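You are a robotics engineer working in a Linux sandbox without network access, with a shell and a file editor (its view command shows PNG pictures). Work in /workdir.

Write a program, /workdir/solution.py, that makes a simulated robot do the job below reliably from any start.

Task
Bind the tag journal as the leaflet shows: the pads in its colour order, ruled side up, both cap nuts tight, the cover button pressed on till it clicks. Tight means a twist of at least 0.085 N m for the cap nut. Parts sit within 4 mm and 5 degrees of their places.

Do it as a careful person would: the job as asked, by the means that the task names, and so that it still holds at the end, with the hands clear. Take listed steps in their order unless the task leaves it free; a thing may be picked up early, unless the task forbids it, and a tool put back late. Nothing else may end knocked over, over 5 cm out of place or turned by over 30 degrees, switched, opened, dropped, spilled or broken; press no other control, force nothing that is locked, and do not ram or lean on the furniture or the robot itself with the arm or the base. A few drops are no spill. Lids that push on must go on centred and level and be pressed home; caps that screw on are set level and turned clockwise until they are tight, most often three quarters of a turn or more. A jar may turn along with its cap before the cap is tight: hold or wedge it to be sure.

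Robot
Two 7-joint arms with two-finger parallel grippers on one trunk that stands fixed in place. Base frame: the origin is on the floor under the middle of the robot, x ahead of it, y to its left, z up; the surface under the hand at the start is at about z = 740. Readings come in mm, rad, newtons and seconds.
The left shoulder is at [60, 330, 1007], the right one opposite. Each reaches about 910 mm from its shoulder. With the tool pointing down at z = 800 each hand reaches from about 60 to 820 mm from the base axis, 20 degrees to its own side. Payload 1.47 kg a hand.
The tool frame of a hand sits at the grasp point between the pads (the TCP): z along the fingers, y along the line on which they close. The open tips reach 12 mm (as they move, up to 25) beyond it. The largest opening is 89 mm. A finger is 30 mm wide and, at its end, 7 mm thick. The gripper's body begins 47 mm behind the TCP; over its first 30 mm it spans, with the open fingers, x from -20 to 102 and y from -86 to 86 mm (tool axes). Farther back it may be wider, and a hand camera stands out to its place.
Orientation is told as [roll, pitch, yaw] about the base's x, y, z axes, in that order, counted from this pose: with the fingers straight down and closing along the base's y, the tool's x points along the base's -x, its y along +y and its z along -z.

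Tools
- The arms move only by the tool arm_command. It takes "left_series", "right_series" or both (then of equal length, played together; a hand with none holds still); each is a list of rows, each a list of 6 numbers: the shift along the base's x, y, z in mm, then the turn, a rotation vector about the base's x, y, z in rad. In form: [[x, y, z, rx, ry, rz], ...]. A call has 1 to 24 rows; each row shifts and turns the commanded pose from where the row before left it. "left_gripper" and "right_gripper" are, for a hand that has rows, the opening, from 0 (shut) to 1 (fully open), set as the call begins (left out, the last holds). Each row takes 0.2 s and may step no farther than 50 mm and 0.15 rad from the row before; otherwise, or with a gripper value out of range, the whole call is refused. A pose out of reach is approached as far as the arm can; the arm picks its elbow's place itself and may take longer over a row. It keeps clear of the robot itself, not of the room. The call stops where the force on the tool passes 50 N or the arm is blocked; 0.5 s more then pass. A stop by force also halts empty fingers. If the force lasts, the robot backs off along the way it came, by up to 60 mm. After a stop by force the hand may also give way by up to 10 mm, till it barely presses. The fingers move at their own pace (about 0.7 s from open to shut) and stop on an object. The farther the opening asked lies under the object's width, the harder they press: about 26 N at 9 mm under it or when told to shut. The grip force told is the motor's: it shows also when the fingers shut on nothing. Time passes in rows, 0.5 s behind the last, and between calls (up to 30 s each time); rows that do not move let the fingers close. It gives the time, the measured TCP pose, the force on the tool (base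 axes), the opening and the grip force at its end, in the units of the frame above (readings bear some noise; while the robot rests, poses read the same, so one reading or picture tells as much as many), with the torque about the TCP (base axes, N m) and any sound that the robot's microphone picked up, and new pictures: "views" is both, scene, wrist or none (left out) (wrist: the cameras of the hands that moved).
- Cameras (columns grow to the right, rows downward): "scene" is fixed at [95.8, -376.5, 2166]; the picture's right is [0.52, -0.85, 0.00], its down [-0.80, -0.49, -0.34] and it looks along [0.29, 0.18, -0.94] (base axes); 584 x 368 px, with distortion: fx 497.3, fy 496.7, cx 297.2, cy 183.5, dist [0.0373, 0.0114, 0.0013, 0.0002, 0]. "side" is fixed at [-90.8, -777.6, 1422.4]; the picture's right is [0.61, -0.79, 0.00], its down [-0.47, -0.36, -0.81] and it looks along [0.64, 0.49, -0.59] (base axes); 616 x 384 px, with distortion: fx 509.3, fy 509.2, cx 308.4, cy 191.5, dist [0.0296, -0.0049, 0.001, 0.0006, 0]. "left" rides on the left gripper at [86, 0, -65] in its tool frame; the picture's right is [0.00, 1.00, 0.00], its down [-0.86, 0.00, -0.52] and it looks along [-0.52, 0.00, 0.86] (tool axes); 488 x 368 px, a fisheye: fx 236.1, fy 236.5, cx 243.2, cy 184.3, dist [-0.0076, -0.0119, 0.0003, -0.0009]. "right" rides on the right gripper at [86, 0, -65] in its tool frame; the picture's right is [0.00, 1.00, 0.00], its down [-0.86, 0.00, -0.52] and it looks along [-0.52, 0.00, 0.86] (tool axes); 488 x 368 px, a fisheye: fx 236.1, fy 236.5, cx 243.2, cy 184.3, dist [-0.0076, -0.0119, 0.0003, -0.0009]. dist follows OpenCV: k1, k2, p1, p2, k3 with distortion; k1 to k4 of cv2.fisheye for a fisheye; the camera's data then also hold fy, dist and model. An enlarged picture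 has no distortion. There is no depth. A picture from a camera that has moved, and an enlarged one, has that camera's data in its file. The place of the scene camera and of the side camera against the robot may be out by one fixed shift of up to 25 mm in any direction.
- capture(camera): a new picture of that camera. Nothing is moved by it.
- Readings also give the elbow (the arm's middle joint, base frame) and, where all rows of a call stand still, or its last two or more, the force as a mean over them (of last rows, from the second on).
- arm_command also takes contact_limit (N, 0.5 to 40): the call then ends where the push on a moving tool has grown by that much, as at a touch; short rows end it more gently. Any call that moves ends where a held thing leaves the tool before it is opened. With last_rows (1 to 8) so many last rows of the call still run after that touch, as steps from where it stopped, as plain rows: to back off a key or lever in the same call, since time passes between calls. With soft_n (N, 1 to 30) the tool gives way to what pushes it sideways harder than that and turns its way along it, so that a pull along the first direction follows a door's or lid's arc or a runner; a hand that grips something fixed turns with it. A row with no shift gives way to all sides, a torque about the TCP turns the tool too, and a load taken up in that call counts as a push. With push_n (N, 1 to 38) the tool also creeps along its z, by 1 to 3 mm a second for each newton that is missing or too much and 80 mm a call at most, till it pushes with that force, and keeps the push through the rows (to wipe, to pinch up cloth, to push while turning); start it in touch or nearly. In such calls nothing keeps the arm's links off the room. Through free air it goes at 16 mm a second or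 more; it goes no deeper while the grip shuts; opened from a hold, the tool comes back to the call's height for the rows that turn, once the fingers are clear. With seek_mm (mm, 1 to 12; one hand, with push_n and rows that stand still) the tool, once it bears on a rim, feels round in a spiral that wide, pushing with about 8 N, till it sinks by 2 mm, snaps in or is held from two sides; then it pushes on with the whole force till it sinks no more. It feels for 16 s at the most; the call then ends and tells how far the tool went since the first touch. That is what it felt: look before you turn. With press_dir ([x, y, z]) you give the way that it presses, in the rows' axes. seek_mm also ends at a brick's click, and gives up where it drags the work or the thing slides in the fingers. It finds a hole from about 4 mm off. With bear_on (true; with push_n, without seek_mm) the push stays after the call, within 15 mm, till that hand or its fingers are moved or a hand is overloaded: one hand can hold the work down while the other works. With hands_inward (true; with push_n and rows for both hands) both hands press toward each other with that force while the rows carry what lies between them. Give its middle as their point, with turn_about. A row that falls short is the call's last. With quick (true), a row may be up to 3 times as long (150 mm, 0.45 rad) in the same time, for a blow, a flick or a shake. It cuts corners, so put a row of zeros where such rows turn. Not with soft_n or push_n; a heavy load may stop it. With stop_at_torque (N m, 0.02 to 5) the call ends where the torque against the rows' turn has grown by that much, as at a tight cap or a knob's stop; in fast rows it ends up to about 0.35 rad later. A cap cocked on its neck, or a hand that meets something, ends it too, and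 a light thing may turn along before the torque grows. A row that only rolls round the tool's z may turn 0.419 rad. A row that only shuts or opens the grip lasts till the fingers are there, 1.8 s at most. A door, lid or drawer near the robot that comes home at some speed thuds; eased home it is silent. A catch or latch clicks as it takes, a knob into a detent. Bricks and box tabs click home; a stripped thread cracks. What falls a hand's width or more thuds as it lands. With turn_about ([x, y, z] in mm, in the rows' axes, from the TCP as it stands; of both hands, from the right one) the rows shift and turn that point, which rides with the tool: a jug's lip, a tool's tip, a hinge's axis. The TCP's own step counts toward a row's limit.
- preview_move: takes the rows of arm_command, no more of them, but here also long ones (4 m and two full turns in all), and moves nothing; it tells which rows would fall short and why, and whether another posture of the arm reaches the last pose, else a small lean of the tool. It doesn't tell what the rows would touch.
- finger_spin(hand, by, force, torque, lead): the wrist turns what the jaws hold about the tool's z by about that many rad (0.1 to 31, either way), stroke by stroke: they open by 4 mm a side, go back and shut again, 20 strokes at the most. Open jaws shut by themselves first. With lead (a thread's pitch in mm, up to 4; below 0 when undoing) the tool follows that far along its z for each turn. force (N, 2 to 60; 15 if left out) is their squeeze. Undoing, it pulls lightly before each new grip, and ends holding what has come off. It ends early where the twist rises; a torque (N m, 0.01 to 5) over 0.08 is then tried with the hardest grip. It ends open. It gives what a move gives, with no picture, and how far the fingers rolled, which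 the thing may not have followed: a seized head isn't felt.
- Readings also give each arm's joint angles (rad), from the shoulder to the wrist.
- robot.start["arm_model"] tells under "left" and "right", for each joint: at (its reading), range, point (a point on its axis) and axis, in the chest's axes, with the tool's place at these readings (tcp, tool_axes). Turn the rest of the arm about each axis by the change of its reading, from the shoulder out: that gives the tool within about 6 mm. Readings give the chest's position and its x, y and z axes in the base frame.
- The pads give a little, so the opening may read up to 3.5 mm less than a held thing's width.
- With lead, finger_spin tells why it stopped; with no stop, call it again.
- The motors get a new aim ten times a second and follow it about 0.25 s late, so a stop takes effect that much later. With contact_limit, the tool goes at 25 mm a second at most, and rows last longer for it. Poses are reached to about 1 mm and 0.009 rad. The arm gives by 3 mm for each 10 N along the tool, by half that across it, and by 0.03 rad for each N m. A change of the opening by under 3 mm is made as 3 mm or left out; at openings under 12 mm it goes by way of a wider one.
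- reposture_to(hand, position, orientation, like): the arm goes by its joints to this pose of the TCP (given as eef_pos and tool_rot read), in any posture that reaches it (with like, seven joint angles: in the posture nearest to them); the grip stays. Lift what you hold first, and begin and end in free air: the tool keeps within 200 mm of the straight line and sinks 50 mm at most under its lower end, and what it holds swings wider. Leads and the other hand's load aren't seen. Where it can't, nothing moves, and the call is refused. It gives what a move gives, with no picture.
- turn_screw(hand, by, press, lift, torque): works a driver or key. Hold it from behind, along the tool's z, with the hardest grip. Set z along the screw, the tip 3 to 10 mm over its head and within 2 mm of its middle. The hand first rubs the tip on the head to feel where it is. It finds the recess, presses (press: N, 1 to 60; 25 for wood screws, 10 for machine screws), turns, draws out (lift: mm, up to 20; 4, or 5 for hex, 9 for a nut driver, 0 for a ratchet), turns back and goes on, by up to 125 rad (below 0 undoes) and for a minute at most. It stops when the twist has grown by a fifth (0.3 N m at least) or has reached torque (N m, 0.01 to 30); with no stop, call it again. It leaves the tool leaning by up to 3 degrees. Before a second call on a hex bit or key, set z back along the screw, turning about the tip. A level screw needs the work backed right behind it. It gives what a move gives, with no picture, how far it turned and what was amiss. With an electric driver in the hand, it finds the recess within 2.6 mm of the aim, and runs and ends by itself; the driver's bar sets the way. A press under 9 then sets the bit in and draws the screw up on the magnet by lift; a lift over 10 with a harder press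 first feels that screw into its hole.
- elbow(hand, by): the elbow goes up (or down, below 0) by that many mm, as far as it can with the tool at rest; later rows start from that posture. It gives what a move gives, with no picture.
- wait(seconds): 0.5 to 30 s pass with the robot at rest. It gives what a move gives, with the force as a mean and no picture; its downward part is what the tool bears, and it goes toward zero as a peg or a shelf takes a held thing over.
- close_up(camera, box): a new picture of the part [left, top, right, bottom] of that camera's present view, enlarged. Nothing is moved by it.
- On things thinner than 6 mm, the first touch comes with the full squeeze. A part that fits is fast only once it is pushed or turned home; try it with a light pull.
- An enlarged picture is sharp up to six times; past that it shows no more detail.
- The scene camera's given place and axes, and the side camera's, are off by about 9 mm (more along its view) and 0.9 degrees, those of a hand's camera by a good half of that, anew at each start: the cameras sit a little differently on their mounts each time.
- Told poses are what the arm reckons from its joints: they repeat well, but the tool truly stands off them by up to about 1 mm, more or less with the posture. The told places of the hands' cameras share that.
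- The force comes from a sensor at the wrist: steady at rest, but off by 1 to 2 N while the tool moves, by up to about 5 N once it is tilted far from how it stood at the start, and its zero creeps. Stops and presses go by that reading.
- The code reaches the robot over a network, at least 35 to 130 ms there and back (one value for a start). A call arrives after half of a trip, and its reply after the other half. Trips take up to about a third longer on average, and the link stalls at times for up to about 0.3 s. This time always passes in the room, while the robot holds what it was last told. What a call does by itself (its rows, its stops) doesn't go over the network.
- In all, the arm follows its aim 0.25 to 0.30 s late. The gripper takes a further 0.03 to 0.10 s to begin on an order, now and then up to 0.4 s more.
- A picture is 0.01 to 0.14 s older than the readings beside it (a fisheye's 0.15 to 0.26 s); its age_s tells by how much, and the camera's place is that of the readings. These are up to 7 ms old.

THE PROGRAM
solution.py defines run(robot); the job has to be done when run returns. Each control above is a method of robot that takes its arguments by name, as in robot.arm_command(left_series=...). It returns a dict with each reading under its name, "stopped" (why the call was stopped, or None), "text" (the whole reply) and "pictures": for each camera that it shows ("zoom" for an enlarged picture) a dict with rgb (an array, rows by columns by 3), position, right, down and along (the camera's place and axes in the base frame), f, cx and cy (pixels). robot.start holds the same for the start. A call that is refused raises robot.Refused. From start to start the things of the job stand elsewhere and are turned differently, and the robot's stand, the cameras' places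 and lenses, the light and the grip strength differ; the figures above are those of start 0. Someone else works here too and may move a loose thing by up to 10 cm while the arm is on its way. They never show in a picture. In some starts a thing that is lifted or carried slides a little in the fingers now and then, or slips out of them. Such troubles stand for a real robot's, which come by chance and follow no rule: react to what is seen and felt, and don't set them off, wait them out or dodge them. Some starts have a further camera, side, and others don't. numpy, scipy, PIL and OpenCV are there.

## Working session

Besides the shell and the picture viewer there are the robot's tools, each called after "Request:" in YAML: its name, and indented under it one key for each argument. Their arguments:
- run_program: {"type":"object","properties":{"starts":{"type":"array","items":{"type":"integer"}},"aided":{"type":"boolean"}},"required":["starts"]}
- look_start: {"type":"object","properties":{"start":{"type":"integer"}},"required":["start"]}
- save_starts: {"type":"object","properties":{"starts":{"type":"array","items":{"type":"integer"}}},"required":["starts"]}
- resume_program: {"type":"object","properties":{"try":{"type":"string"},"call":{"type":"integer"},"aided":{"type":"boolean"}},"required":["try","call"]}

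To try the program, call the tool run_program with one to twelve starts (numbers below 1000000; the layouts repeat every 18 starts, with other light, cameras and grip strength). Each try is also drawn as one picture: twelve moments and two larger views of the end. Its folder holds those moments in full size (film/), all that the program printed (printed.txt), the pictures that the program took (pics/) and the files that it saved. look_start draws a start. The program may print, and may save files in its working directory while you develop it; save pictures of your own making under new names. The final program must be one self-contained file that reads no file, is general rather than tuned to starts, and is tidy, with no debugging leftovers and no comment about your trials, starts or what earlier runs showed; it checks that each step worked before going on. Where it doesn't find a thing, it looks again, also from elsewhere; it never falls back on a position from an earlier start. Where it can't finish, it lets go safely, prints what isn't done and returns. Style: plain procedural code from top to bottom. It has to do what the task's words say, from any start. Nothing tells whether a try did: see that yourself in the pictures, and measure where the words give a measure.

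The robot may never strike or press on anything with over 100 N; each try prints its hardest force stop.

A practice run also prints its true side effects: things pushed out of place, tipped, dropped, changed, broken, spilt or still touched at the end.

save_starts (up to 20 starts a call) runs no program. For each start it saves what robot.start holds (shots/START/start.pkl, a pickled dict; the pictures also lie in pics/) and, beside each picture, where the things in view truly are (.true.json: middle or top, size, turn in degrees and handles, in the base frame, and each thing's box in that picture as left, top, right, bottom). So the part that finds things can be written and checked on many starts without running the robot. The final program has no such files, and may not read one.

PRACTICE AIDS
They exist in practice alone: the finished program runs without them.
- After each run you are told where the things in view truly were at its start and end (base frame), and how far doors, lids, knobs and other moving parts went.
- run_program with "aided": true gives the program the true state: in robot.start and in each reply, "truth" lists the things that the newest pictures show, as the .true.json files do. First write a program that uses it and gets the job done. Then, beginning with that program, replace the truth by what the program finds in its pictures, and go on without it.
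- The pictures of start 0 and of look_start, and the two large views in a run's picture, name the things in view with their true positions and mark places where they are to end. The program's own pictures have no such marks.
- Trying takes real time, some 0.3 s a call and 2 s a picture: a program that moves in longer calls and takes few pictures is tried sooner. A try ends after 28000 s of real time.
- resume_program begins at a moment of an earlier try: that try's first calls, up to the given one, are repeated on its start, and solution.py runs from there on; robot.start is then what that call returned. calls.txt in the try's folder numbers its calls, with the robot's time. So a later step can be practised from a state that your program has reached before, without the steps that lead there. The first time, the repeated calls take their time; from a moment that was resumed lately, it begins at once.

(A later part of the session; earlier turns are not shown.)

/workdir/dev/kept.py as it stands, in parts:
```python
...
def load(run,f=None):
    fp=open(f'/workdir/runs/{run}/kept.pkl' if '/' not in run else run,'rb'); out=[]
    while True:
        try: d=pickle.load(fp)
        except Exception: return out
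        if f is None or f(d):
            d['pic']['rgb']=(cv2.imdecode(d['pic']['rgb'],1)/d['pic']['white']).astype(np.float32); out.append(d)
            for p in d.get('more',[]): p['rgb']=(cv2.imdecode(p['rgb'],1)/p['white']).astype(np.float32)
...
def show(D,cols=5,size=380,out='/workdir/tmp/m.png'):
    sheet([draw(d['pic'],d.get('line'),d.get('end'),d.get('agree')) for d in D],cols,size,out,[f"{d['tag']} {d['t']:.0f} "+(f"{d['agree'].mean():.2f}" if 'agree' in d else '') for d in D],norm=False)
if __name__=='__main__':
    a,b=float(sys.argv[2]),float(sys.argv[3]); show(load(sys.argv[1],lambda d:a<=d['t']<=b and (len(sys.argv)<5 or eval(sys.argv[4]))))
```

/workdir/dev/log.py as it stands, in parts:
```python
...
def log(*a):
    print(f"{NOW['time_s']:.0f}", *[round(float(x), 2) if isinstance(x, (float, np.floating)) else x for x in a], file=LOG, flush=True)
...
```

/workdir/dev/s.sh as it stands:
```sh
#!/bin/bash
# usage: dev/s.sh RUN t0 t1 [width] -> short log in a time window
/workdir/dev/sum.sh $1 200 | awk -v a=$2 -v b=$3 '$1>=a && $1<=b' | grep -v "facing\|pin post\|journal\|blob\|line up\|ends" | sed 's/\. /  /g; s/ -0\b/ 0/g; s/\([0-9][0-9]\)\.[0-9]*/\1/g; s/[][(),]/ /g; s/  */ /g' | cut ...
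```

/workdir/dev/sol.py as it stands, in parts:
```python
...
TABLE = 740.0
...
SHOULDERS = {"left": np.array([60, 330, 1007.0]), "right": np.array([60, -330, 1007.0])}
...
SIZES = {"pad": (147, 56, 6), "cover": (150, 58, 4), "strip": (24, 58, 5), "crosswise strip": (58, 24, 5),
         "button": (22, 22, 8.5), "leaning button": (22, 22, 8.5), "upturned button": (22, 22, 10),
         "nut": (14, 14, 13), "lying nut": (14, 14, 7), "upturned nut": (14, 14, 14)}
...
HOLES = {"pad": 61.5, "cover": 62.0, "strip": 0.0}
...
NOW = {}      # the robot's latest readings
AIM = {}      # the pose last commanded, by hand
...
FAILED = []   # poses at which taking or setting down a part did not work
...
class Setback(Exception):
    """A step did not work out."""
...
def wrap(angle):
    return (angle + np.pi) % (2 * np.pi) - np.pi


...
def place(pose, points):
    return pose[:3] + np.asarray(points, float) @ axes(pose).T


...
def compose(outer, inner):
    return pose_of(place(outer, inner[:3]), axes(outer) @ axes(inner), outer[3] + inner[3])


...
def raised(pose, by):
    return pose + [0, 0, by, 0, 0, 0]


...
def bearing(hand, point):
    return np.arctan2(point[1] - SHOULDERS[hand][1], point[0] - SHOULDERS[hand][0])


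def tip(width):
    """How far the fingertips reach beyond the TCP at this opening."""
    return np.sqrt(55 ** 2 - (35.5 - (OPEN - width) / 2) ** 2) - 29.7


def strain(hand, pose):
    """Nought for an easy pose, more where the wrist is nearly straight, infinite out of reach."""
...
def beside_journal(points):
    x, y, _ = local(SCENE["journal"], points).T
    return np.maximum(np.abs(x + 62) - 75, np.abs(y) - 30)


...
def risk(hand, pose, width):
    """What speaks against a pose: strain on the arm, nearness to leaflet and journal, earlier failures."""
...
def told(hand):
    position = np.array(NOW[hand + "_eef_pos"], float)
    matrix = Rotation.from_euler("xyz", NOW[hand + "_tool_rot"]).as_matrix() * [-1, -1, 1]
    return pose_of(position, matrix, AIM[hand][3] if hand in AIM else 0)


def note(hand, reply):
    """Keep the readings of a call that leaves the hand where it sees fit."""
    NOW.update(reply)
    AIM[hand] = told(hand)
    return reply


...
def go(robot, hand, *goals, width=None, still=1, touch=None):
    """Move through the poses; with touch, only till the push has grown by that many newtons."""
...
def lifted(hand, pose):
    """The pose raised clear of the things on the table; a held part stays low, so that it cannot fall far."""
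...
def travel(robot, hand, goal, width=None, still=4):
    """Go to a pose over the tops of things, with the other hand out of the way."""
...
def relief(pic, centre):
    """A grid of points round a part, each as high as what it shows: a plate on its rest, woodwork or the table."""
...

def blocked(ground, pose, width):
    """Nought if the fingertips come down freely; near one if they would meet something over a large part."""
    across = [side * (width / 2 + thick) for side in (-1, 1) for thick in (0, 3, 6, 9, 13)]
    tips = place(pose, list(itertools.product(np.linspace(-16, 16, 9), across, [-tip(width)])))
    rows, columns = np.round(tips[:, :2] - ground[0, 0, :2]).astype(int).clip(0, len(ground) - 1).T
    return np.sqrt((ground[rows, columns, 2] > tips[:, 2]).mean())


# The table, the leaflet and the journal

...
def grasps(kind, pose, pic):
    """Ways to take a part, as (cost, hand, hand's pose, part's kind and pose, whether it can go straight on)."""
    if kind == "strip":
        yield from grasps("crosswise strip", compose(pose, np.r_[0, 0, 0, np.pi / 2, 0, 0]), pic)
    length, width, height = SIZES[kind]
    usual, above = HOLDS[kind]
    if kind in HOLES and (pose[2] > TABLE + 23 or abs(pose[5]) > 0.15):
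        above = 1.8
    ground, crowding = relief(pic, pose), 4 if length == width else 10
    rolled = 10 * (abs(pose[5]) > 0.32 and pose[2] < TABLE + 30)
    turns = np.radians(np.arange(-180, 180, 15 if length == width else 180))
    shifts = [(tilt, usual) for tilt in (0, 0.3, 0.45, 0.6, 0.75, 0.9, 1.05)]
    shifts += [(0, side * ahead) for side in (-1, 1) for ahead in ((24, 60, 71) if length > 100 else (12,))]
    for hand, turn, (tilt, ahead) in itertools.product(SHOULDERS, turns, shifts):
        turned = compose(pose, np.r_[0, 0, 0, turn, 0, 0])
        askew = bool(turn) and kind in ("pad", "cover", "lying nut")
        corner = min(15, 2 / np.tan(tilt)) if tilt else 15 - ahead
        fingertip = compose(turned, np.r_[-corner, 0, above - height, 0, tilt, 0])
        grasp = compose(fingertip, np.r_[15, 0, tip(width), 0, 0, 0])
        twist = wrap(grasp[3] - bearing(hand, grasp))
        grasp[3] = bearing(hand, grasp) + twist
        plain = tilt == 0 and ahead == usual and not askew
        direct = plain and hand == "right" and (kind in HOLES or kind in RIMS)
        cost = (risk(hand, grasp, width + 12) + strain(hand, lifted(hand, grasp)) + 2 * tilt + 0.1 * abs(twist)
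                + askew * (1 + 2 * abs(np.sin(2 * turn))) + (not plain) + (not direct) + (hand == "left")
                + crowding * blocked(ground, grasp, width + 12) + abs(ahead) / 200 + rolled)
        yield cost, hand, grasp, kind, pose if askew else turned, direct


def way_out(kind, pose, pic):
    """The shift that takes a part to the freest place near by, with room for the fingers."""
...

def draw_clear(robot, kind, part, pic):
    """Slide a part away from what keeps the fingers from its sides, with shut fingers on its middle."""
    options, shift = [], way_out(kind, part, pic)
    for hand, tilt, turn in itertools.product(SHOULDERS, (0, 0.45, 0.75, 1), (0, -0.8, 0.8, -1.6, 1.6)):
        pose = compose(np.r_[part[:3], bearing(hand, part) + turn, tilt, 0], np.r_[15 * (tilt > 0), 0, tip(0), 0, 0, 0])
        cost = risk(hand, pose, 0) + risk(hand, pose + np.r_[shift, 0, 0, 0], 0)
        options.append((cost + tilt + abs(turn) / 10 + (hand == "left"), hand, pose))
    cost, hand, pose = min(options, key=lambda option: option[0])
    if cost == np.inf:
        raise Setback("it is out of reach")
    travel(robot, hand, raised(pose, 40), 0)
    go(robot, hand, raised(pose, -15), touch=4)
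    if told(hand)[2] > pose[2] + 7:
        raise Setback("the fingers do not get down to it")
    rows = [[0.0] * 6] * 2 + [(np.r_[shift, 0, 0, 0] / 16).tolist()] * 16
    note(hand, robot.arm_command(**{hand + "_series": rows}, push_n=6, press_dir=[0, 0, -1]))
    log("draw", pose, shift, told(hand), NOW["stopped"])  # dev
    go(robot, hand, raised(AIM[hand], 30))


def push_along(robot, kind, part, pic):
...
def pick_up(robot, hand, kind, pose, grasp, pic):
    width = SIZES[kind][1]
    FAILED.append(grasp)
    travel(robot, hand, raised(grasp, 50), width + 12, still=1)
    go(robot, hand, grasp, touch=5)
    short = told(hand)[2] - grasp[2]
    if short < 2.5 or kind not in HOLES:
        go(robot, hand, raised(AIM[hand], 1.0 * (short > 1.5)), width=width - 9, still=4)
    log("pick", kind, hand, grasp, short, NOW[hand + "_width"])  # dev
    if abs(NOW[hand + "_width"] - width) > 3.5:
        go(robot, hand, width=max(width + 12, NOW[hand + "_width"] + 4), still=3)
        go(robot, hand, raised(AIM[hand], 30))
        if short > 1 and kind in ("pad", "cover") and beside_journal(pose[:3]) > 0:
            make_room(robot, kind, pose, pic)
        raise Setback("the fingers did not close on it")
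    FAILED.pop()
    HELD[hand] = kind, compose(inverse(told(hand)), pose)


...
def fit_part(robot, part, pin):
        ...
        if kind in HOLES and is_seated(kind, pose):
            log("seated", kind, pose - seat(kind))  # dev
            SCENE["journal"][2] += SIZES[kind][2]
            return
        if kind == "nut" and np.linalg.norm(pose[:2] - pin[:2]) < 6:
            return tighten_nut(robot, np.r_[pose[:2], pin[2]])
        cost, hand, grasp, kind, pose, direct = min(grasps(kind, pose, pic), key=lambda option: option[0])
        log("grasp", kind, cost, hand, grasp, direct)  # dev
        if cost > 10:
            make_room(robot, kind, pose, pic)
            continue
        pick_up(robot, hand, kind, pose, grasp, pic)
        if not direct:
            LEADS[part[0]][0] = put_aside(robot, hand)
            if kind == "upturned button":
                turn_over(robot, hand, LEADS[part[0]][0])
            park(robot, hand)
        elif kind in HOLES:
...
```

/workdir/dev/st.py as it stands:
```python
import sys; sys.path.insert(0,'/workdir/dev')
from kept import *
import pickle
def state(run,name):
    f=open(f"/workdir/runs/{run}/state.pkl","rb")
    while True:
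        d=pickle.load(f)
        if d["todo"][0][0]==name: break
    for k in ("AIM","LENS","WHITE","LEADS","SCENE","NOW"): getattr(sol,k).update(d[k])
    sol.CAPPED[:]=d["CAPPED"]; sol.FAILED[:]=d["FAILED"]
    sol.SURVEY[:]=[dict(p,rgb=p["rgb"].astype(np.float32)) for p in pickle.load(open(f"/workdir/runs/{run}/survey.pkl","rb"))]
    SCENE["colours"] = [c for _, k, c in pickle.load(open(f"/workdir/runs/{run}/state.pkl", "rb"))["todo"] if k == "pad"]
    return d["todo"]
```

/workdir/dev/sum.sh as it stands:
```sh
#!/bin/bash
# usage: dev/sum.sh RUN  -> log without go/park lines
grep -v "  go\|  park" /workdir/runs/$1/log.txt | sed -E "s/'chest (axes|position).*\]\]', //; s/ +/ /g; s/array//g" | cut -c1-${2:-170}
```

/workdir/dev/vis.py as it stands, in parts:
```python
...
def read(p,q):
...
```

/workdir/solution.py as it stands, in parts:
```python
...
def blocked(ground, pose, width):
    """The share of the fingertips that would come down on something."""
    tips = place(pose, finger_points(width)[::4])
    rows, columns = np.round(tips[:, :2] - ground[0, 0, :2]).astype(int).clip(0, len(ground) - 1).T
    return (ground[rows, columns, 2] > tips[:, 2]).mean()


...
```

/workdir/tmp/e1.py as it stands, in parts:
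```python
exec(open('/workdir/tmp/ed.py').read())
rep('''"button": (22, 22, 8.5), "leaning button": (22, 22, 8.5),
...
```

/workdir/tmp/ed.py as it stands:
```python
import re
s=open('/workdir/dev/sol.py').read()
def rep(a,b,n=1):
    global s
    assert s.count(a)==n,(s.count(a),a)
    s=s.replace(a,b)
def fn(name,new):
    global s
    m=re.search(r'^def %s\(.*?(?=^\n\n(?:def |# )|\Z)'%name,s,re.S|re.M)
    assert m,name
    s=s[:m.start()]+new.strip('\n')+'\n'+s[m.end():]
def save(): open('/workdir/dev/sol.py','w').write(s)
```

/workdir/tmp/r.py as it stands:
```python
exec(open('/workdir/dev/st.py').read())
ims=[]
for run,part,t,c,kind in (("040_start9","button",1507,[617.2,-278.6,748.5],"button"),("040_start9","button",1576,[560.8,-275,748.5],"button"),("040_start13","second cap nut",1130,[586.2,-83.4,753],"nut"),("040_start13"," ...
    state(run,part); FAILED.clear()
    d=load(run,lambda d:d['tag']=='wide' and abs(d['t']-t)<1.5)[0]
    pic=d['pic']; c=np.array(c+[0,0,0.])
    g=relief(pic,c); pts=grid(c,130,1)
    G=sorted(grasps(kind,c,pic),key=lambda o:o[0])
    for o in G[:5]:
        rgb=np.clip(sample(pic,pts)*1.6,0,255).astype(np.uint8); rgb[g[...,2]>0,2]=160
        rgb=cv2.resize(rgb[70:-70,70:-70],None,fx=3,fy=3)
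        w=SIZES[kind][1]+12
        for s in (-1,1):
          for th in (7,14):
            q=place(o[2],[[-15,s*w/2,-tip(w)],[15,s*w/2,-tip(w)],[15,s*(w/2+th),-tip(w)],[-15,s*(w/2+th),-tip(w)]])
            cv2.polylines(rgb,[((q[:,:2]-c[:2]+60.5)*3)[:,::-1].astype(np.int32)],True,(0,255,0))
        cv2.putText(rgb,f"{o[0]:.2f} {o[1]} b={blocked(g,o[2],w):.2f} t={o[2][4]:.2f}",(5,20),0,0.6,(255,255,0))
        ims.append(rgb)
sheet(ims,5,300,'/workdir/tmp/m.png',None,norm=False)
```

View /workdir/tmp/m.png

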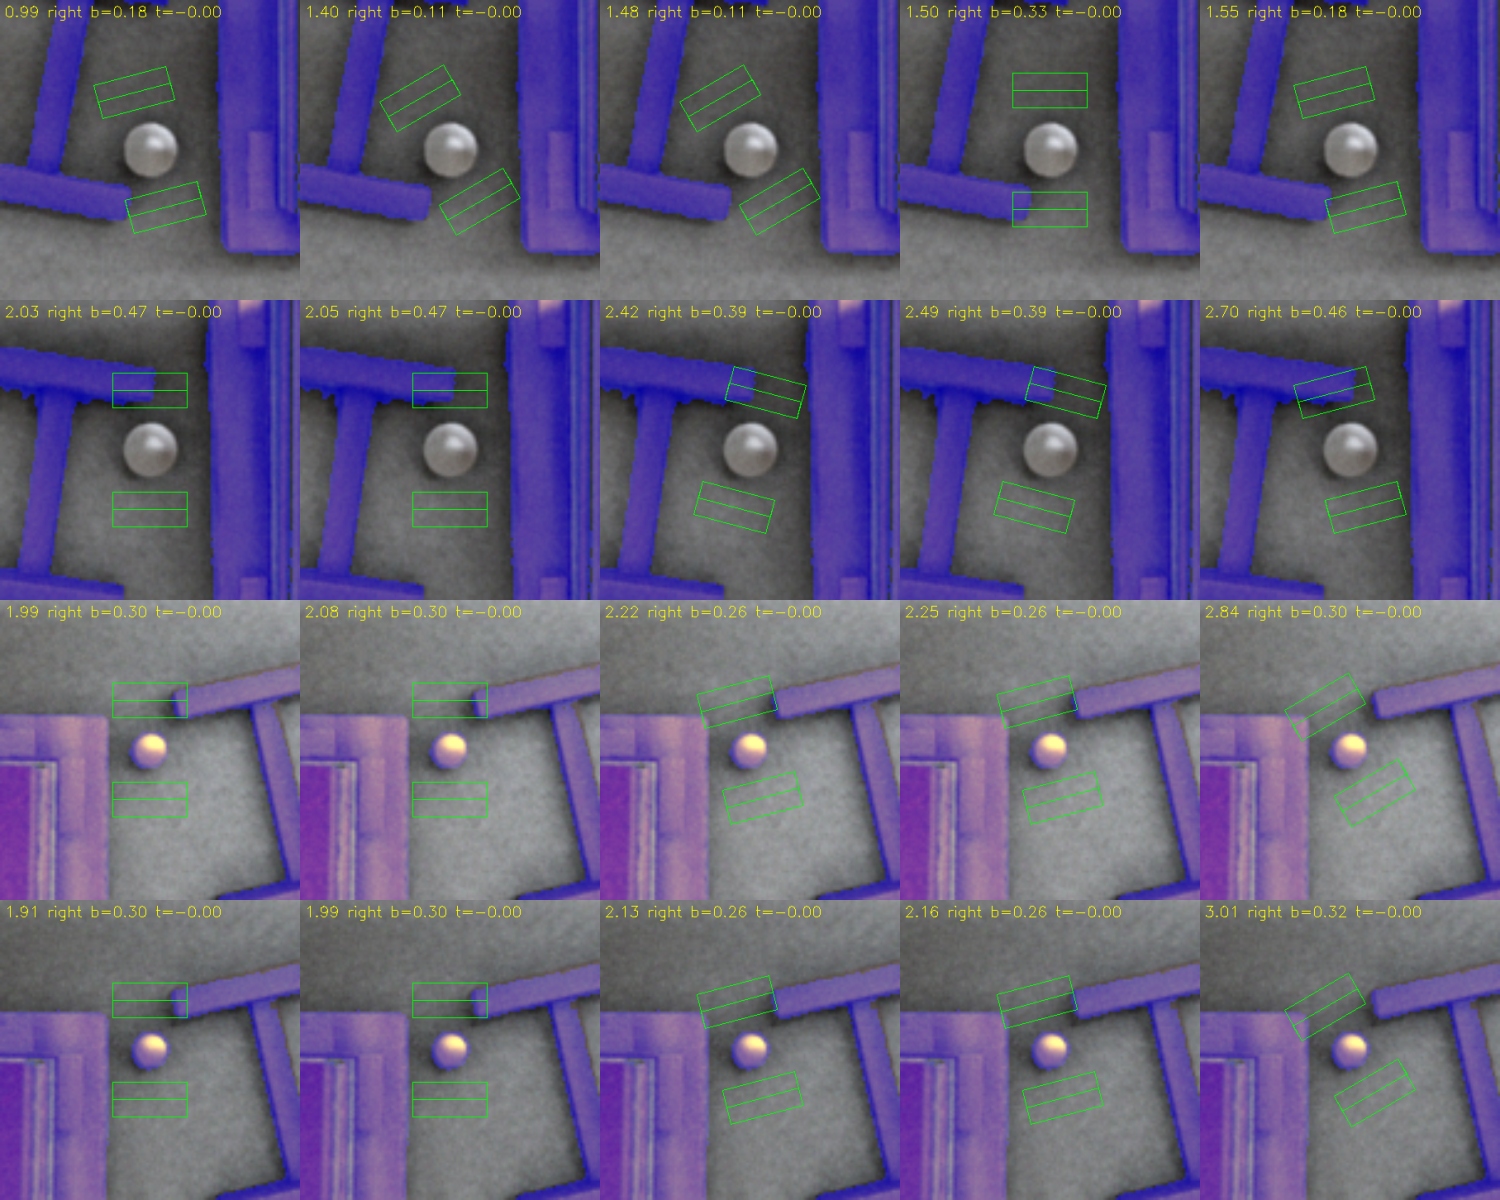

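```bash
cd /workdir; cat > tmp/e2.py <<'E'
exec(open('/workdir/tmp/ed.py').read())
rep('''    """Nought if the fingertips come down freely; near one if they would meet something over a large part."""''','''    """The share of the fingertips that would come down on something."""''')
rep('''    return np.sqrt((ground[rows, columns, 2] > tips[:, 2]).mean())''','''    return (ground[rows, columns, 2] > tips[:, 2]).mean()''')
rep('''    ground, crowding = relief(pic, pose), 4 if length == width else 10
''','''    ground = relief(pic, pose)
''')
rep('''if length > 100 else (12,))]''','''if length > 100 else (6, 12))]''')
rep('''        cost = (risk(hand, grasp, width + 12) + strain(hand, lifted(hand, grasp)) + 2 * tilt + 0.1 * abs(twist)
''','''        crowded = blocked(ground, grasp, width + 12)
        cost = (risk(hand, grasp, width + 12) + strain(hand, lifted(hand, grasp)) + 2 * tilt + 0.1 * abs(twist)
''')
rep('''+ crowding * blocked(ground, grasp, width + 12) + abs''','''+ (15 * np.sqrt(crowded) if length == width else 10 * crowded) + abs''')
rep('''        if cost > 10:
''','''        if cost > (10 if kind.endswith(tuple(HOLES)) else 25):
''')
rep('''        if short > 1 and kind in ("pad", "cover") and beside_journal(pose[:3]) > 0:
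''','''        if short > (1 if kind in ("pad", "cover") else 4) and beside_journal(pose[:3]) > 0 and pic:
''')
fn('draw_clear','''
def draw_clear(robot, kind, part, pic):
    """Slide a part away from what keeps the fingers from its sides, with shut fingers on its middle."""
    options, shift, ground = [], np.r_[way_out(kind, part, pic), 0, 0, 0], relief(pic, part)
    for hand, tilt, turn in itertools.product(SHOULDERS, (0, 0.45, 0.75, 1), np.linspace(-1.6, 1.6, 9)):
        pose = compose(np.r_[part[:3], bearing(hand, part) + turn, tilt, 0], np.r_[15 * (tilt > 0), 0, tip(0), 0, 0, 0])
        cost = sum(risk(hand, stop, 0) + 10 * blocked(ground, stop, 0) * (kind not in HOLES) for stop in (pose, pose + shift))
        options.append((cost + tilt + abs(turn) / 10 + (hand == "left"), hand, pose))
    cost, hand, pose = min(options, key=lambda option: option[0])
    if cost == np.inf:
        raise Setback("it is out of reach")
    travel(robot, hand, raised(pose, 40), 0)
    go(robot, hand, raised(pose, -15), touch=4)
    if told(hand)[2] > pose[2] + 7:
        raise Setback("the fingers do not get down to it")
    rows = [[0.0] * 6] * 2 + [(shift / 16).tolist()] * 16
    note(hand, robot.arm_command(**{hand + "_series": rows}, push_n=6, press_dir=[0, 0, -1]))
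    log("draw", pose, shift, told(hand), NOW["stopped"])  # dev
    go(robot, hand, raised(AIM[hand], 30))
''')
save()
E
python3 tmp/e2.py; python3 tmp/r.py; cat > dev/regrasp.py <<'E'
exec(open('/workdir/dev/st.py').read())
import glob
from multiprocessing import Pool
def nums(s): return np.array([float(x) for x in re.findall(r'-?\d+\.?\d*(?:e-?\d+)?',s)])
def one(name):
    out=[]
    L=open(f'/workdir/runs/{name}/log.txt').read().split('\n')
    D=load(name,lambda d:d['tag']=='wide')
    last=None; part=None; cur=None
    for l in L:
        w=l.split()
        if len(w)<3: continue
        if w[1]=='inspect': part=l.split('inspect ')[1].split(' [')[0]
        if w[1]=='stance' and ('lying' in l or 'upturned' in l): last=(' '.join(w[2:4]),nums(l[l.index('['):l.index(']')]))
        if w[1]=='measure': last=(w[2],nums(l[l.index('['):l.index(']')]))
        if w[1]=='grasp':
            t=float(w[0]); d=[d for d in D if d['t']<=t+1][-1]
            if cur!=part: state(name,part); cur=part
            FAILED.clear()
            kind,pose=last
            if 'leaning' in l: continue
            if kind in HOLES:
                g=nums(l[l.index('['):l.index(']')])
                if abs(wrap(g[3]-pose[3]))>1.57 and l.rstrip().endswith('True'): pose=compose(pose,np.r_[0,0,0,np.pi,0,0])
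                if not l.rstrip().endswith('True'): continue
                if kind=='strip' and abs(pose[4])<0.2: pose[4]=0
            else: pose[2]=max(pose[2],TABLE+SIZES[kind][2])
            o=min(grasps(kind,pose,d['pic']),key=lambda o:o[0])
            oldcost=float(re.search(r'grasp [a-z ]+ (\S+) ',l).group(1))
            out.append((name,t,kind,oldcost,l.rstrip().endswith('True'),round(o[0],2),o[5]))
    return out
if __name__=='__main__':
    names=[r.split('/')[-2] for p in sys.argv[1:] for r in sorted(glob.glob(f'/workdir/runs/{p}_start*/kept.pkl'))]
    R=sum(Pool(6).map(one,names),[])
    print(len(R))
    for r in R:
        if r[4]!=r[6] or abs(r[3]-r[5])>1: print(r)
E
nproc; python3 dev/regrasp.py 026 040
```

```text
2multiprocessing.pool.RemoteTraceback: 
"""
Traceback (most recent call last):
  File "/workdir/dev/regrasp.py", line 29, in one
    oldcost=float(re.search(r'grasp [a-z ]+ (\S+) ',l).group(1))
ValueError: could not convert string to float: '['
"""

The above exception was the direct cause of the following exception:

Traceback (most recent call last):
  File "/workdir/dev/regrasp.py", line 34, in <module>
    R=sum(Pool(6).map(one,names),[])
          ~~~~~~~~~~~^^^^^^^^^^^
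ValueError: could not convert string to float: '['
```

View /workdir/tmp/m.png

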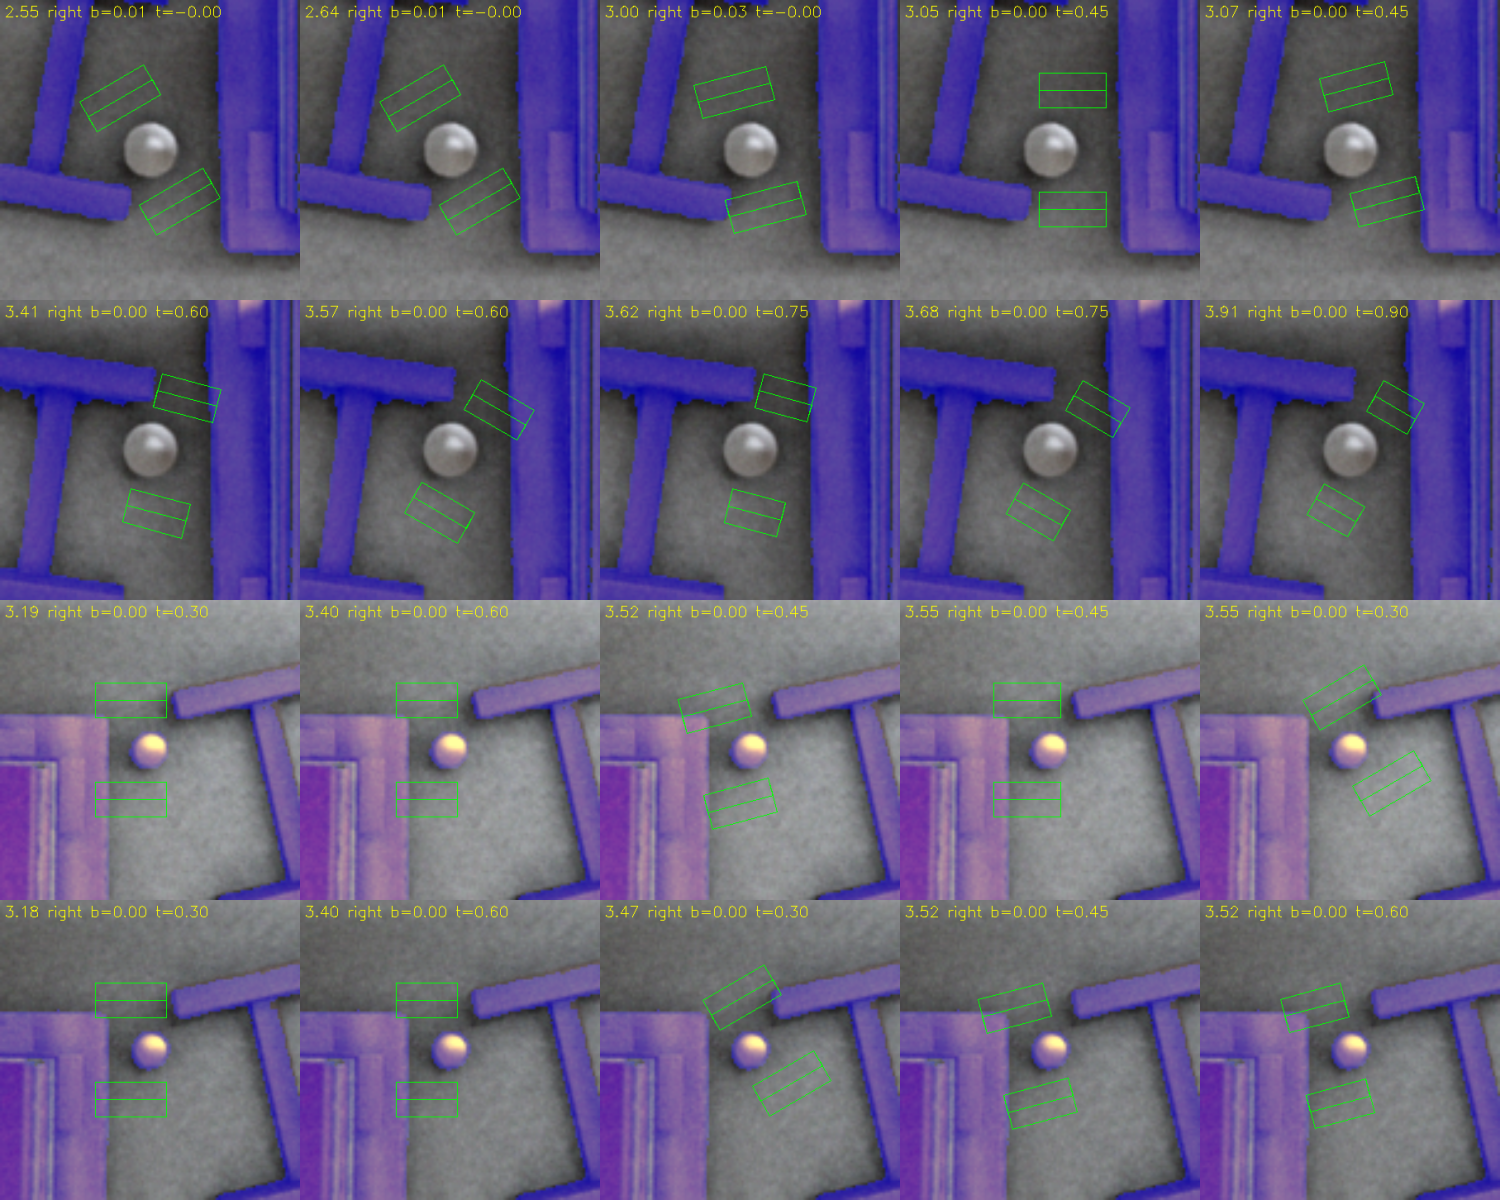

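```bash
cd /workdir; cat > tmp/e3.py <<'E'
exec(open('/workdir/tmp/ed.py').read())
fn('blocked','''
def blocked(ground, pose, width):
    """The share of the fingertips that would come down on something."""
    across = [side * (width / 2 + thick) for side in (-1, 1) for thick in (0, 3, 6, 9, 13)]
    along = [(x, 0) for x in np.linspace(-16, 16, 9)] + [(-16, 6), (-16, 12), (-16, 20)]
    tips = place(pose, [[x, y, z - tip(width)] for x, z in along for y in across])
    rows, columns = np.round(tips[:, :2] - ground[0, 0, :2]).astype(int).clip(0, len(ground) - 1).T
    return (ground[rows, columns, 2] > tips[:, 2]).mean()
''')
rep('''        crowded = blocked(ground, grasp, width + 12)
''','''        crowded = (15 * np.sqrt(blocked(ground, raised(grasp, -3), width + 12)) if length == width
                   else 12 * blocked(ground, grasp, width + 12))
''')
rep('''+ (15 * np.sqrt(crowded) if length == width else 10 * crowded) + abs''','''+ crowded + abs''')
save()
E
python3 tmp/e3.py; python3 tmp/r.py; sed -i "s/r'grasp \[a-z \]+ (\\\\S+) '/r'grasp [a-z ]+? ([0-9.]+|inf) '/; s/Pool(6)/Pool(2)/" dev/regrasp.py; grep -n oldcost= dev/regrasp.py;  python3 dev/regrasp.py 026 040
```

```text
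29:            oldcost=float(re.search(r'grasp [a-z ]+? ([0-9.]+|inf) ',l).group(1))
379
('026_start21', 184.0, 'pad', 2.0, True, np.float64(0.05), True)
('026_start21', 213.0, 'pad', 3.0, True, np.float64(0.04), True)
('026_start21', 244.0, 'pad', 4.0, True, np.float64(0.08), True)
('026_start21', 266.0, 'pad', 4.0, True, np.float64(2.07), True)
('026_start21', 293.0, 'pad', 4.0, True, np.float64(0.08), True)
('026_start21', 328.0, 'pad', 5.0, True, np.float64(0.08), True)
('026_start21', 362.0, 'pad', 6.0, True, np.float64(0.03), True)
('026_start21', 386.0, 'pad', 6.0, True, np.float64(1.23), True)
('026_start21', 417.0, 'pad', 7.0, True, np.float64(0.06), True)
('026_start21', 490.0, 'strip', 0.03, True, np.float64(2.09), False)
('026_start26', 208.0, 'pad', 2.0, True, np.float64(0.02), True)
('026_start26', 240.0, 'pad', 3.0, True, np.float64(0.07), True)
('026_start26', 304.0, 'pad', 4.0, True, np.float64(0.17), True)
('026_start26', 346.0, 'pad', 5.0, True, np.float64(0.07), True)
('026_start26', 412.0, 'pad', 6.0, True, np.float64(0.03), True)
('026_start26', 441.0, 'pad', 7.0, True, np.float64(0.09), True)
('026_start27', 167.0, 'pad', 2.0, True, np.float64(0.02), True)
('026_start27', 196.0, 'pad', 3.0, True, np.float64(0.04), True)
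('026_start27', 227.0, 'pad', 4.0, True, np.float64(0.08), True)
('026_start27', 258.0, 'pad', 5.0, True, np.float64(0.05), True)
('026_start27', 287.0, 'pad', 6.0, True, np.float64(0.04), True)
('026_start27', 322.0, 'pad', 7.0, True, np.float64(0.06), True)
('026_start28', 163.0, 'pad', 2.0, True, np.float64(0.02), True)
('026_start28', 220.0, 'pad', 3.0, True, np.float64(0.07), True)
('026_start28', 294.0, 'pad', 4.0, True, np.float64(0.17), True)
('026_start28', 330.0, 'pad', 5.0, True, np.float64(0.06), True)
('026_start28', 388.0, 'pad', 6.0, True, np.float64(0.04), True)
('026_start28', 419.0, 'pad', 7.0, True, np.float64(0.08), True)
('026_start29', 165.0, 'pad', 2.0, True, np.float64(0.02), True)
('026_start29', 193.0, 'pad', 3.0, True, np.float64(0.05), True)
('026_start29', 249.0, 'pad', 4.0, True, np.float64(1.5), True)
('026_start29', 294.0, 'pad', 5.0, True, np.float64(0.05), True)
('026_start29', 323.0, 'pad', 6.0, True, np.float64(0.03), True)
('026_start29', 354.0, 'pad', 7.0, True, np.float64(0.07), True)
('026_start31', 158.0, 'pad', 2.0, True, np.float64(0.06), True)
('026_start31', 187.0, 'pad', 3.0, True, np.float64(0.04), True)
('026_start31', 247.0, 'pad', 4.0, True, np.float64(0.17), True)
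('026_start31', 287.0, 'pad', 5.0, True, np.float64(0.08), True)
('026_start31', 305.0, 'pad', 5.0, True, np.float64(0.06), True)
('026_start31', 335.0, 'pad', 6.0, True, np.float64(0.04), True)
('026_start31', 364.0, 'pad', 7.0, True, np.float64(0.06), True)
('026_start34', 169.0, 'pad', 2.0, True, np.float64(0.03), True)
('026_start34', 200.0, 'pad', 3.0, True, np.float64(0.05), True)
('026_start34', 234.0, 'pad', 4.0, True, np.float64(0.09), True)
('026_start34', 270.0, 'pad', 5.0, True, np.float64(0.05), True)
('026_start34', 301.0, 'pad', 6.0, True, np.float64(0.04), True)
('026_start34', 345.0, 'pad', 7.0, True, np.float64(0.07), True)
('026_start35', 170.0, 'pad', 2.0, True, np.float64(0.07), True)
('026_start35', 200.0, 'pad', 3.0, True, np.float64(0.06), True)
('026_start35', 236.0, 'pad', 4.0, True, np.float64(1.47), True)
('026_start35', 282.0, 'pad', 5.0, True, np.float64(0.1), True)
('026_start35', 312.0, 'pad', 6.0, True, np.float64(0.04), True)
('026_start35', 342.0, 'pad', 7.0, True, np.float64(0.08), True)
('026_start43', 162.0, 'pad', 2.0, True, np.float64(0.04), True)
('026_start43', 190.0, 'pad', 3.0, True, np.float64(0.09), True)
('026_start43', 221.0, 'pad', 4.0, True, np.float64(1.01), True)
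('026_start43', 252.0, 'pad', 5.0, True, np.float64(0.04), True)
('026_start43', 282.0, 'pad', 6.0, True, np.float64(0.05), True)
('026_start43', 309.0, 'pad', 7.0, True, np.float64(0.11), True)
('026_start43', 820.0, 'button', 1.29, False, np.float64(0.15), True)
('026_start51', 162.0, 'pad', 2.0, True, np.float64(0.03), True)
('026_start51', 195.0, 'pad', 3.0, True, np.float64(0.11), True)
('026_start51', 225.0, 'pad', 4.0, True, np.float64(1.1), True)
('026_start51', 268.0, 'pad', 5.0, True, np.float64(0.04), True)
('026_start51', 297.0, 'pad', 6.0, True, np.float64(0.05), True)
('026_start51', 324.0, 'pad', 7.0, True, np.float64(0.13), True)
('026_start51', 833.0, 'nut', 2.14, True, np.float64(8.65), False)
('040_start13', 383.0, 'pad', 1.38, True, np.float64(0.13), True)
('040_start13', 1132.0, 'nut', 1.48, True, np.float64(3.55), False)
('040_start13', 1155.0, 'nut', 1.97, True, np.float64(3.55), False)
('040_start13', 1247.0, 'nut', 4.18, True, np.float64(2.47), False)
('040_start13', 1271.0, 'nut', 4.63, False, np.float64(2.45), False)
('040_start13', 1294.0, 'nut', 5.04, False, np.float64(2.48), False)
('040_start13', 1316.0, 'nut', 5.06, False, np.float64(2.49), False)
('040_start13', 1344.0, 'nut', 5.13, True, np.float64(2.56), False)
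('040_start13', 1369.0, 'nut', 5.01, False, np.float64(2.43), False)
('040_start15', 369.0, 'pad', 1.79, True, np.float64(0.62), True)
('040_start15', 769.0, 'nut', 2.01, False, np.float64(6.93), False)
('040_start15', 1063.0, 'nut', 2.14, True, np.float64(8.26), False)
('040_start8', 484.0, 'pad', 1.9, True, np.float64(0.26), True)
('040_start8', 734.0, 'strip', 2.17, True, np.float64(0.09), True)
('040_start9', 1123.0, 'nut', 3.16, False, np.float64(4.43), False)
('040_start9', 1507.0, 'button', 0.6, True, np.float64(2.43), True)
('040_start9', 1550.0, 'button', 2.7, False, np.float64(0.33), True)
('040_start9', 1576.0, 'button', 1.98, True, np.float64(6.04), True)
('040_start9', 1598.0, 'button', 3.41, True, np.float64(6.05), False)
('040_start9', 1620.0, 'button', 3.71, True, np.float64(5.63), False)
('040_start9', 1640.0, 'button', 4.07, True, np.float64(6.06), False)
('040_start9', 1659.0, 'button', 4.18, False, np.float64(5.85), True)
('040_start9', 1679.0, 'button', 4.2, False, np.float64(5.6), False)
('040_start9', 1720.0, 'button', 5.19, False, np.float64(5.45), True)/workdir/dev/regrasp.py:37: RuntimeWarning: invalid value encountered in scalar subtract
  if r[4]!=r[6] or abs(r[3]-r[5])>1: print(r)
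```

View /workdir/tmp/m.png

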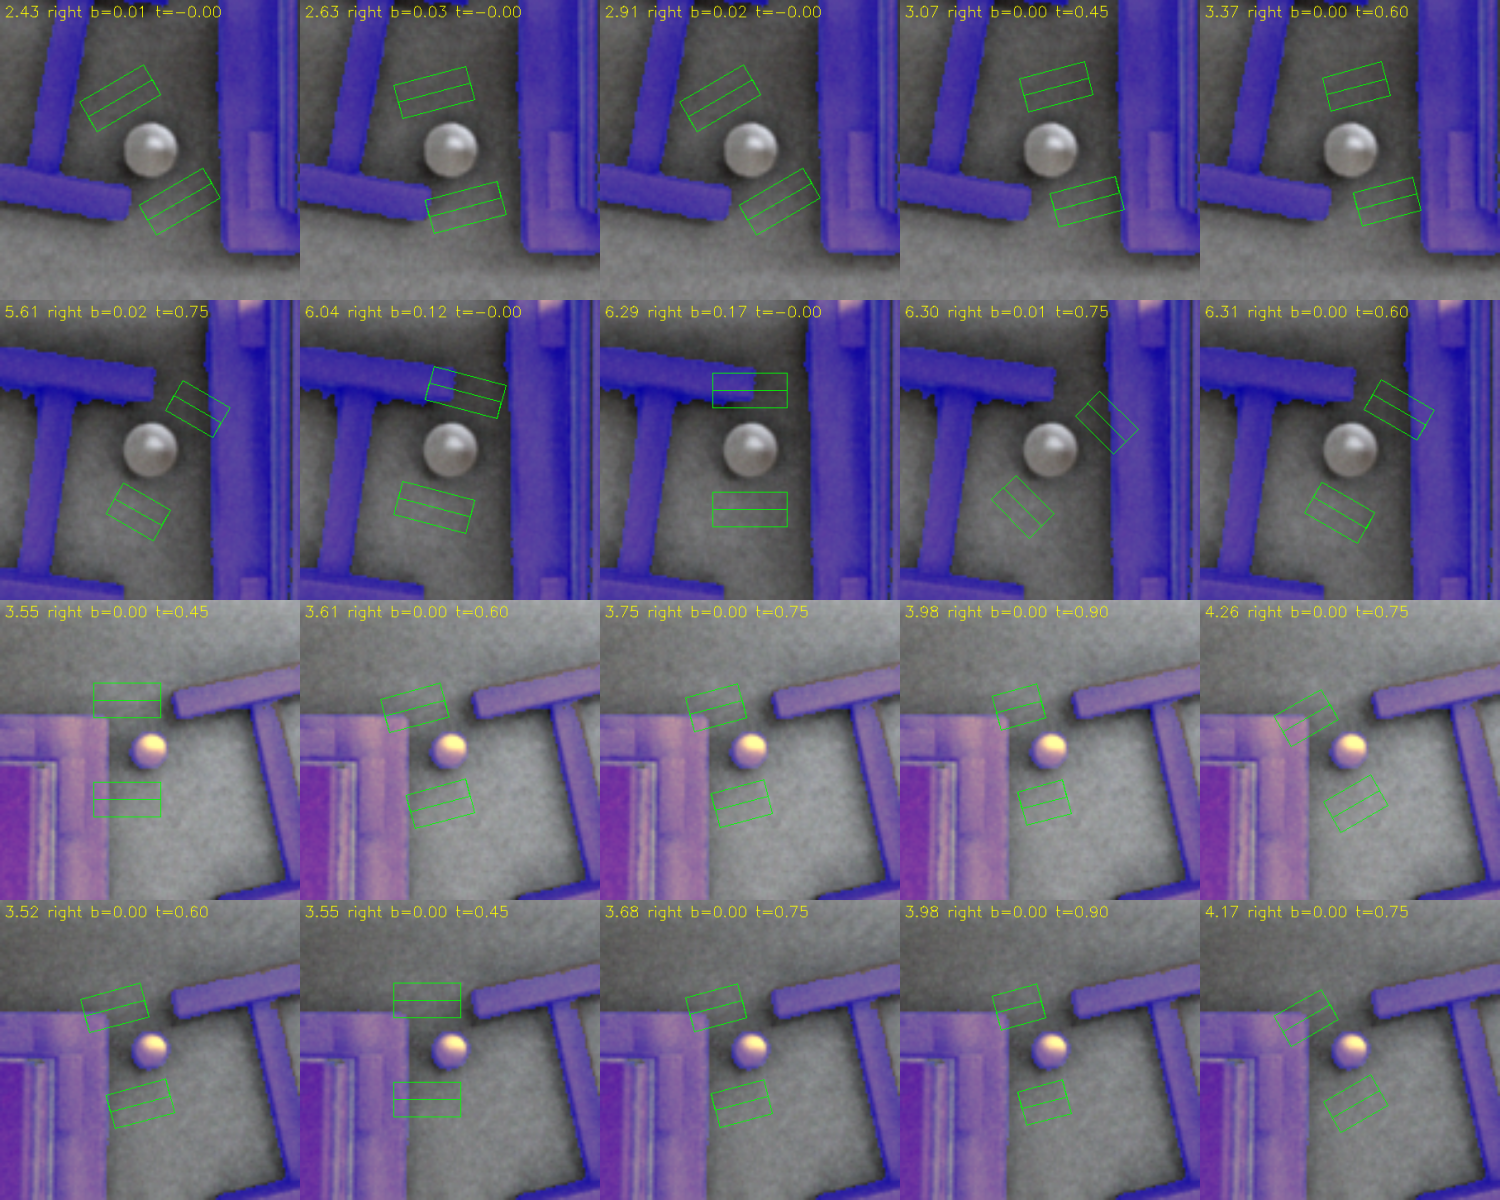

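```bash
cd /workdir; dev/s.sh 026_start21 480 495; dev/s.sh 026_start51 825 840; dev/s.sh 040_start15 760 790; dev/s.sh 040_start15 1055 1075; python3 - <<'E'
exec(open('/workdir/dev/st.py').read())
D=load('026_start21',lambda d:d['tag']=='wide' and 480<d['t']<491)[-1:]+load('040_start15',lambda d:d['tag'] in('wide','stance') and (760<d['t']<770 or 1055<d['t']<1064))
show(D,5,380)
E
grep -h "measure nut" runs/0[234]*_start*/log.txt | awk '{gsub(/[][]/," "); print int($6+0.5)}' | sort -n | uniq -c | tr '\n' ';'; echo; grep -h "measure button" runs/0[234]*_start*/log.txt | awk '{gsub(/[][]/," "); print int($6+0.5)}' | sort -n | uniq -c | tr '\n' ';'
```

```text
487 inspect strip 664 31 756 666 30 756 0.16 
490 measure strip 666 29 756 0.19 0.04 0.04 0.79 0.77 0.78 0.77 
490 grasp strip 0.03 right 661 29 773 0.19 0.04 0.04 True
830 inspect second cap nut 710 -467 748 713 -471 748 0 
833 stance 0.0 0.11
833 measure nut 712 -471 757 0 0 0 1. 
833 grasp second cap nut 2.14 right 712 -471 773 -1.57 0 0 True
766 inspect first cap nut 654 94 748 654 95 748 0 0.91 
769 stance nut 0.0 0.07 653 95 760 0 0 0 
769 measure nut 653 95 760 0 0 0 1. 
769 grasp nut 2.01 left 653 95 776 0.26 0 0 False
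776 pick nut left 653 95 776 0.26 0 0 1.75 13
778 DROP nut 617 30 808 0.47 0 0 
779 SETBACK first cap nut forced drop
790 inspect first cap nut 617 29 748 560 103 748 0 0.63 
1060 inspect second cap nut 714 -469 748 712 -469 748 0 0.85 
1063 stance nut 0.0 0.11 712 -469 759 0 0 0 
1063 measure nut 712 -470 758 0 0 0 1. 
1063 grasp nut 2.14 right 712 -470 774 -1.57 0 0 True
1072 pick nut right 712 -470 774 -1.57 0 0 0.18 14
1075 DROP nut 639 -253 855 0.23 0 0 
      1 740;      1 742;      1 746;      2 750;      6 751;     56 752;     64 753;     17 754;      7 755;      8 756;      5 757;      3 758;      2 759;      4 760;      2 761;      2 764;      1 765;      1 766;      1 768;      2 769;      1 771;      2 782;      2 783;      2 784;      2 785;      2 786;      1 787;      2 788;      1 790;      1 799;      1 814;      2 820;      2 823;      3 824;      4 825;
     14 742;      1 743;      1 745;     53 746;     35 747;     24 748;      3 749;      1 750;      1 752;      3 755;      1 810;      2 811;      6 812;      2 816;      1 817;      1 819;      1 820;      2 821;      1 822;      4 823;      5 824;      3 825;      1 826;      1 830;      1 831;      1 832;
```

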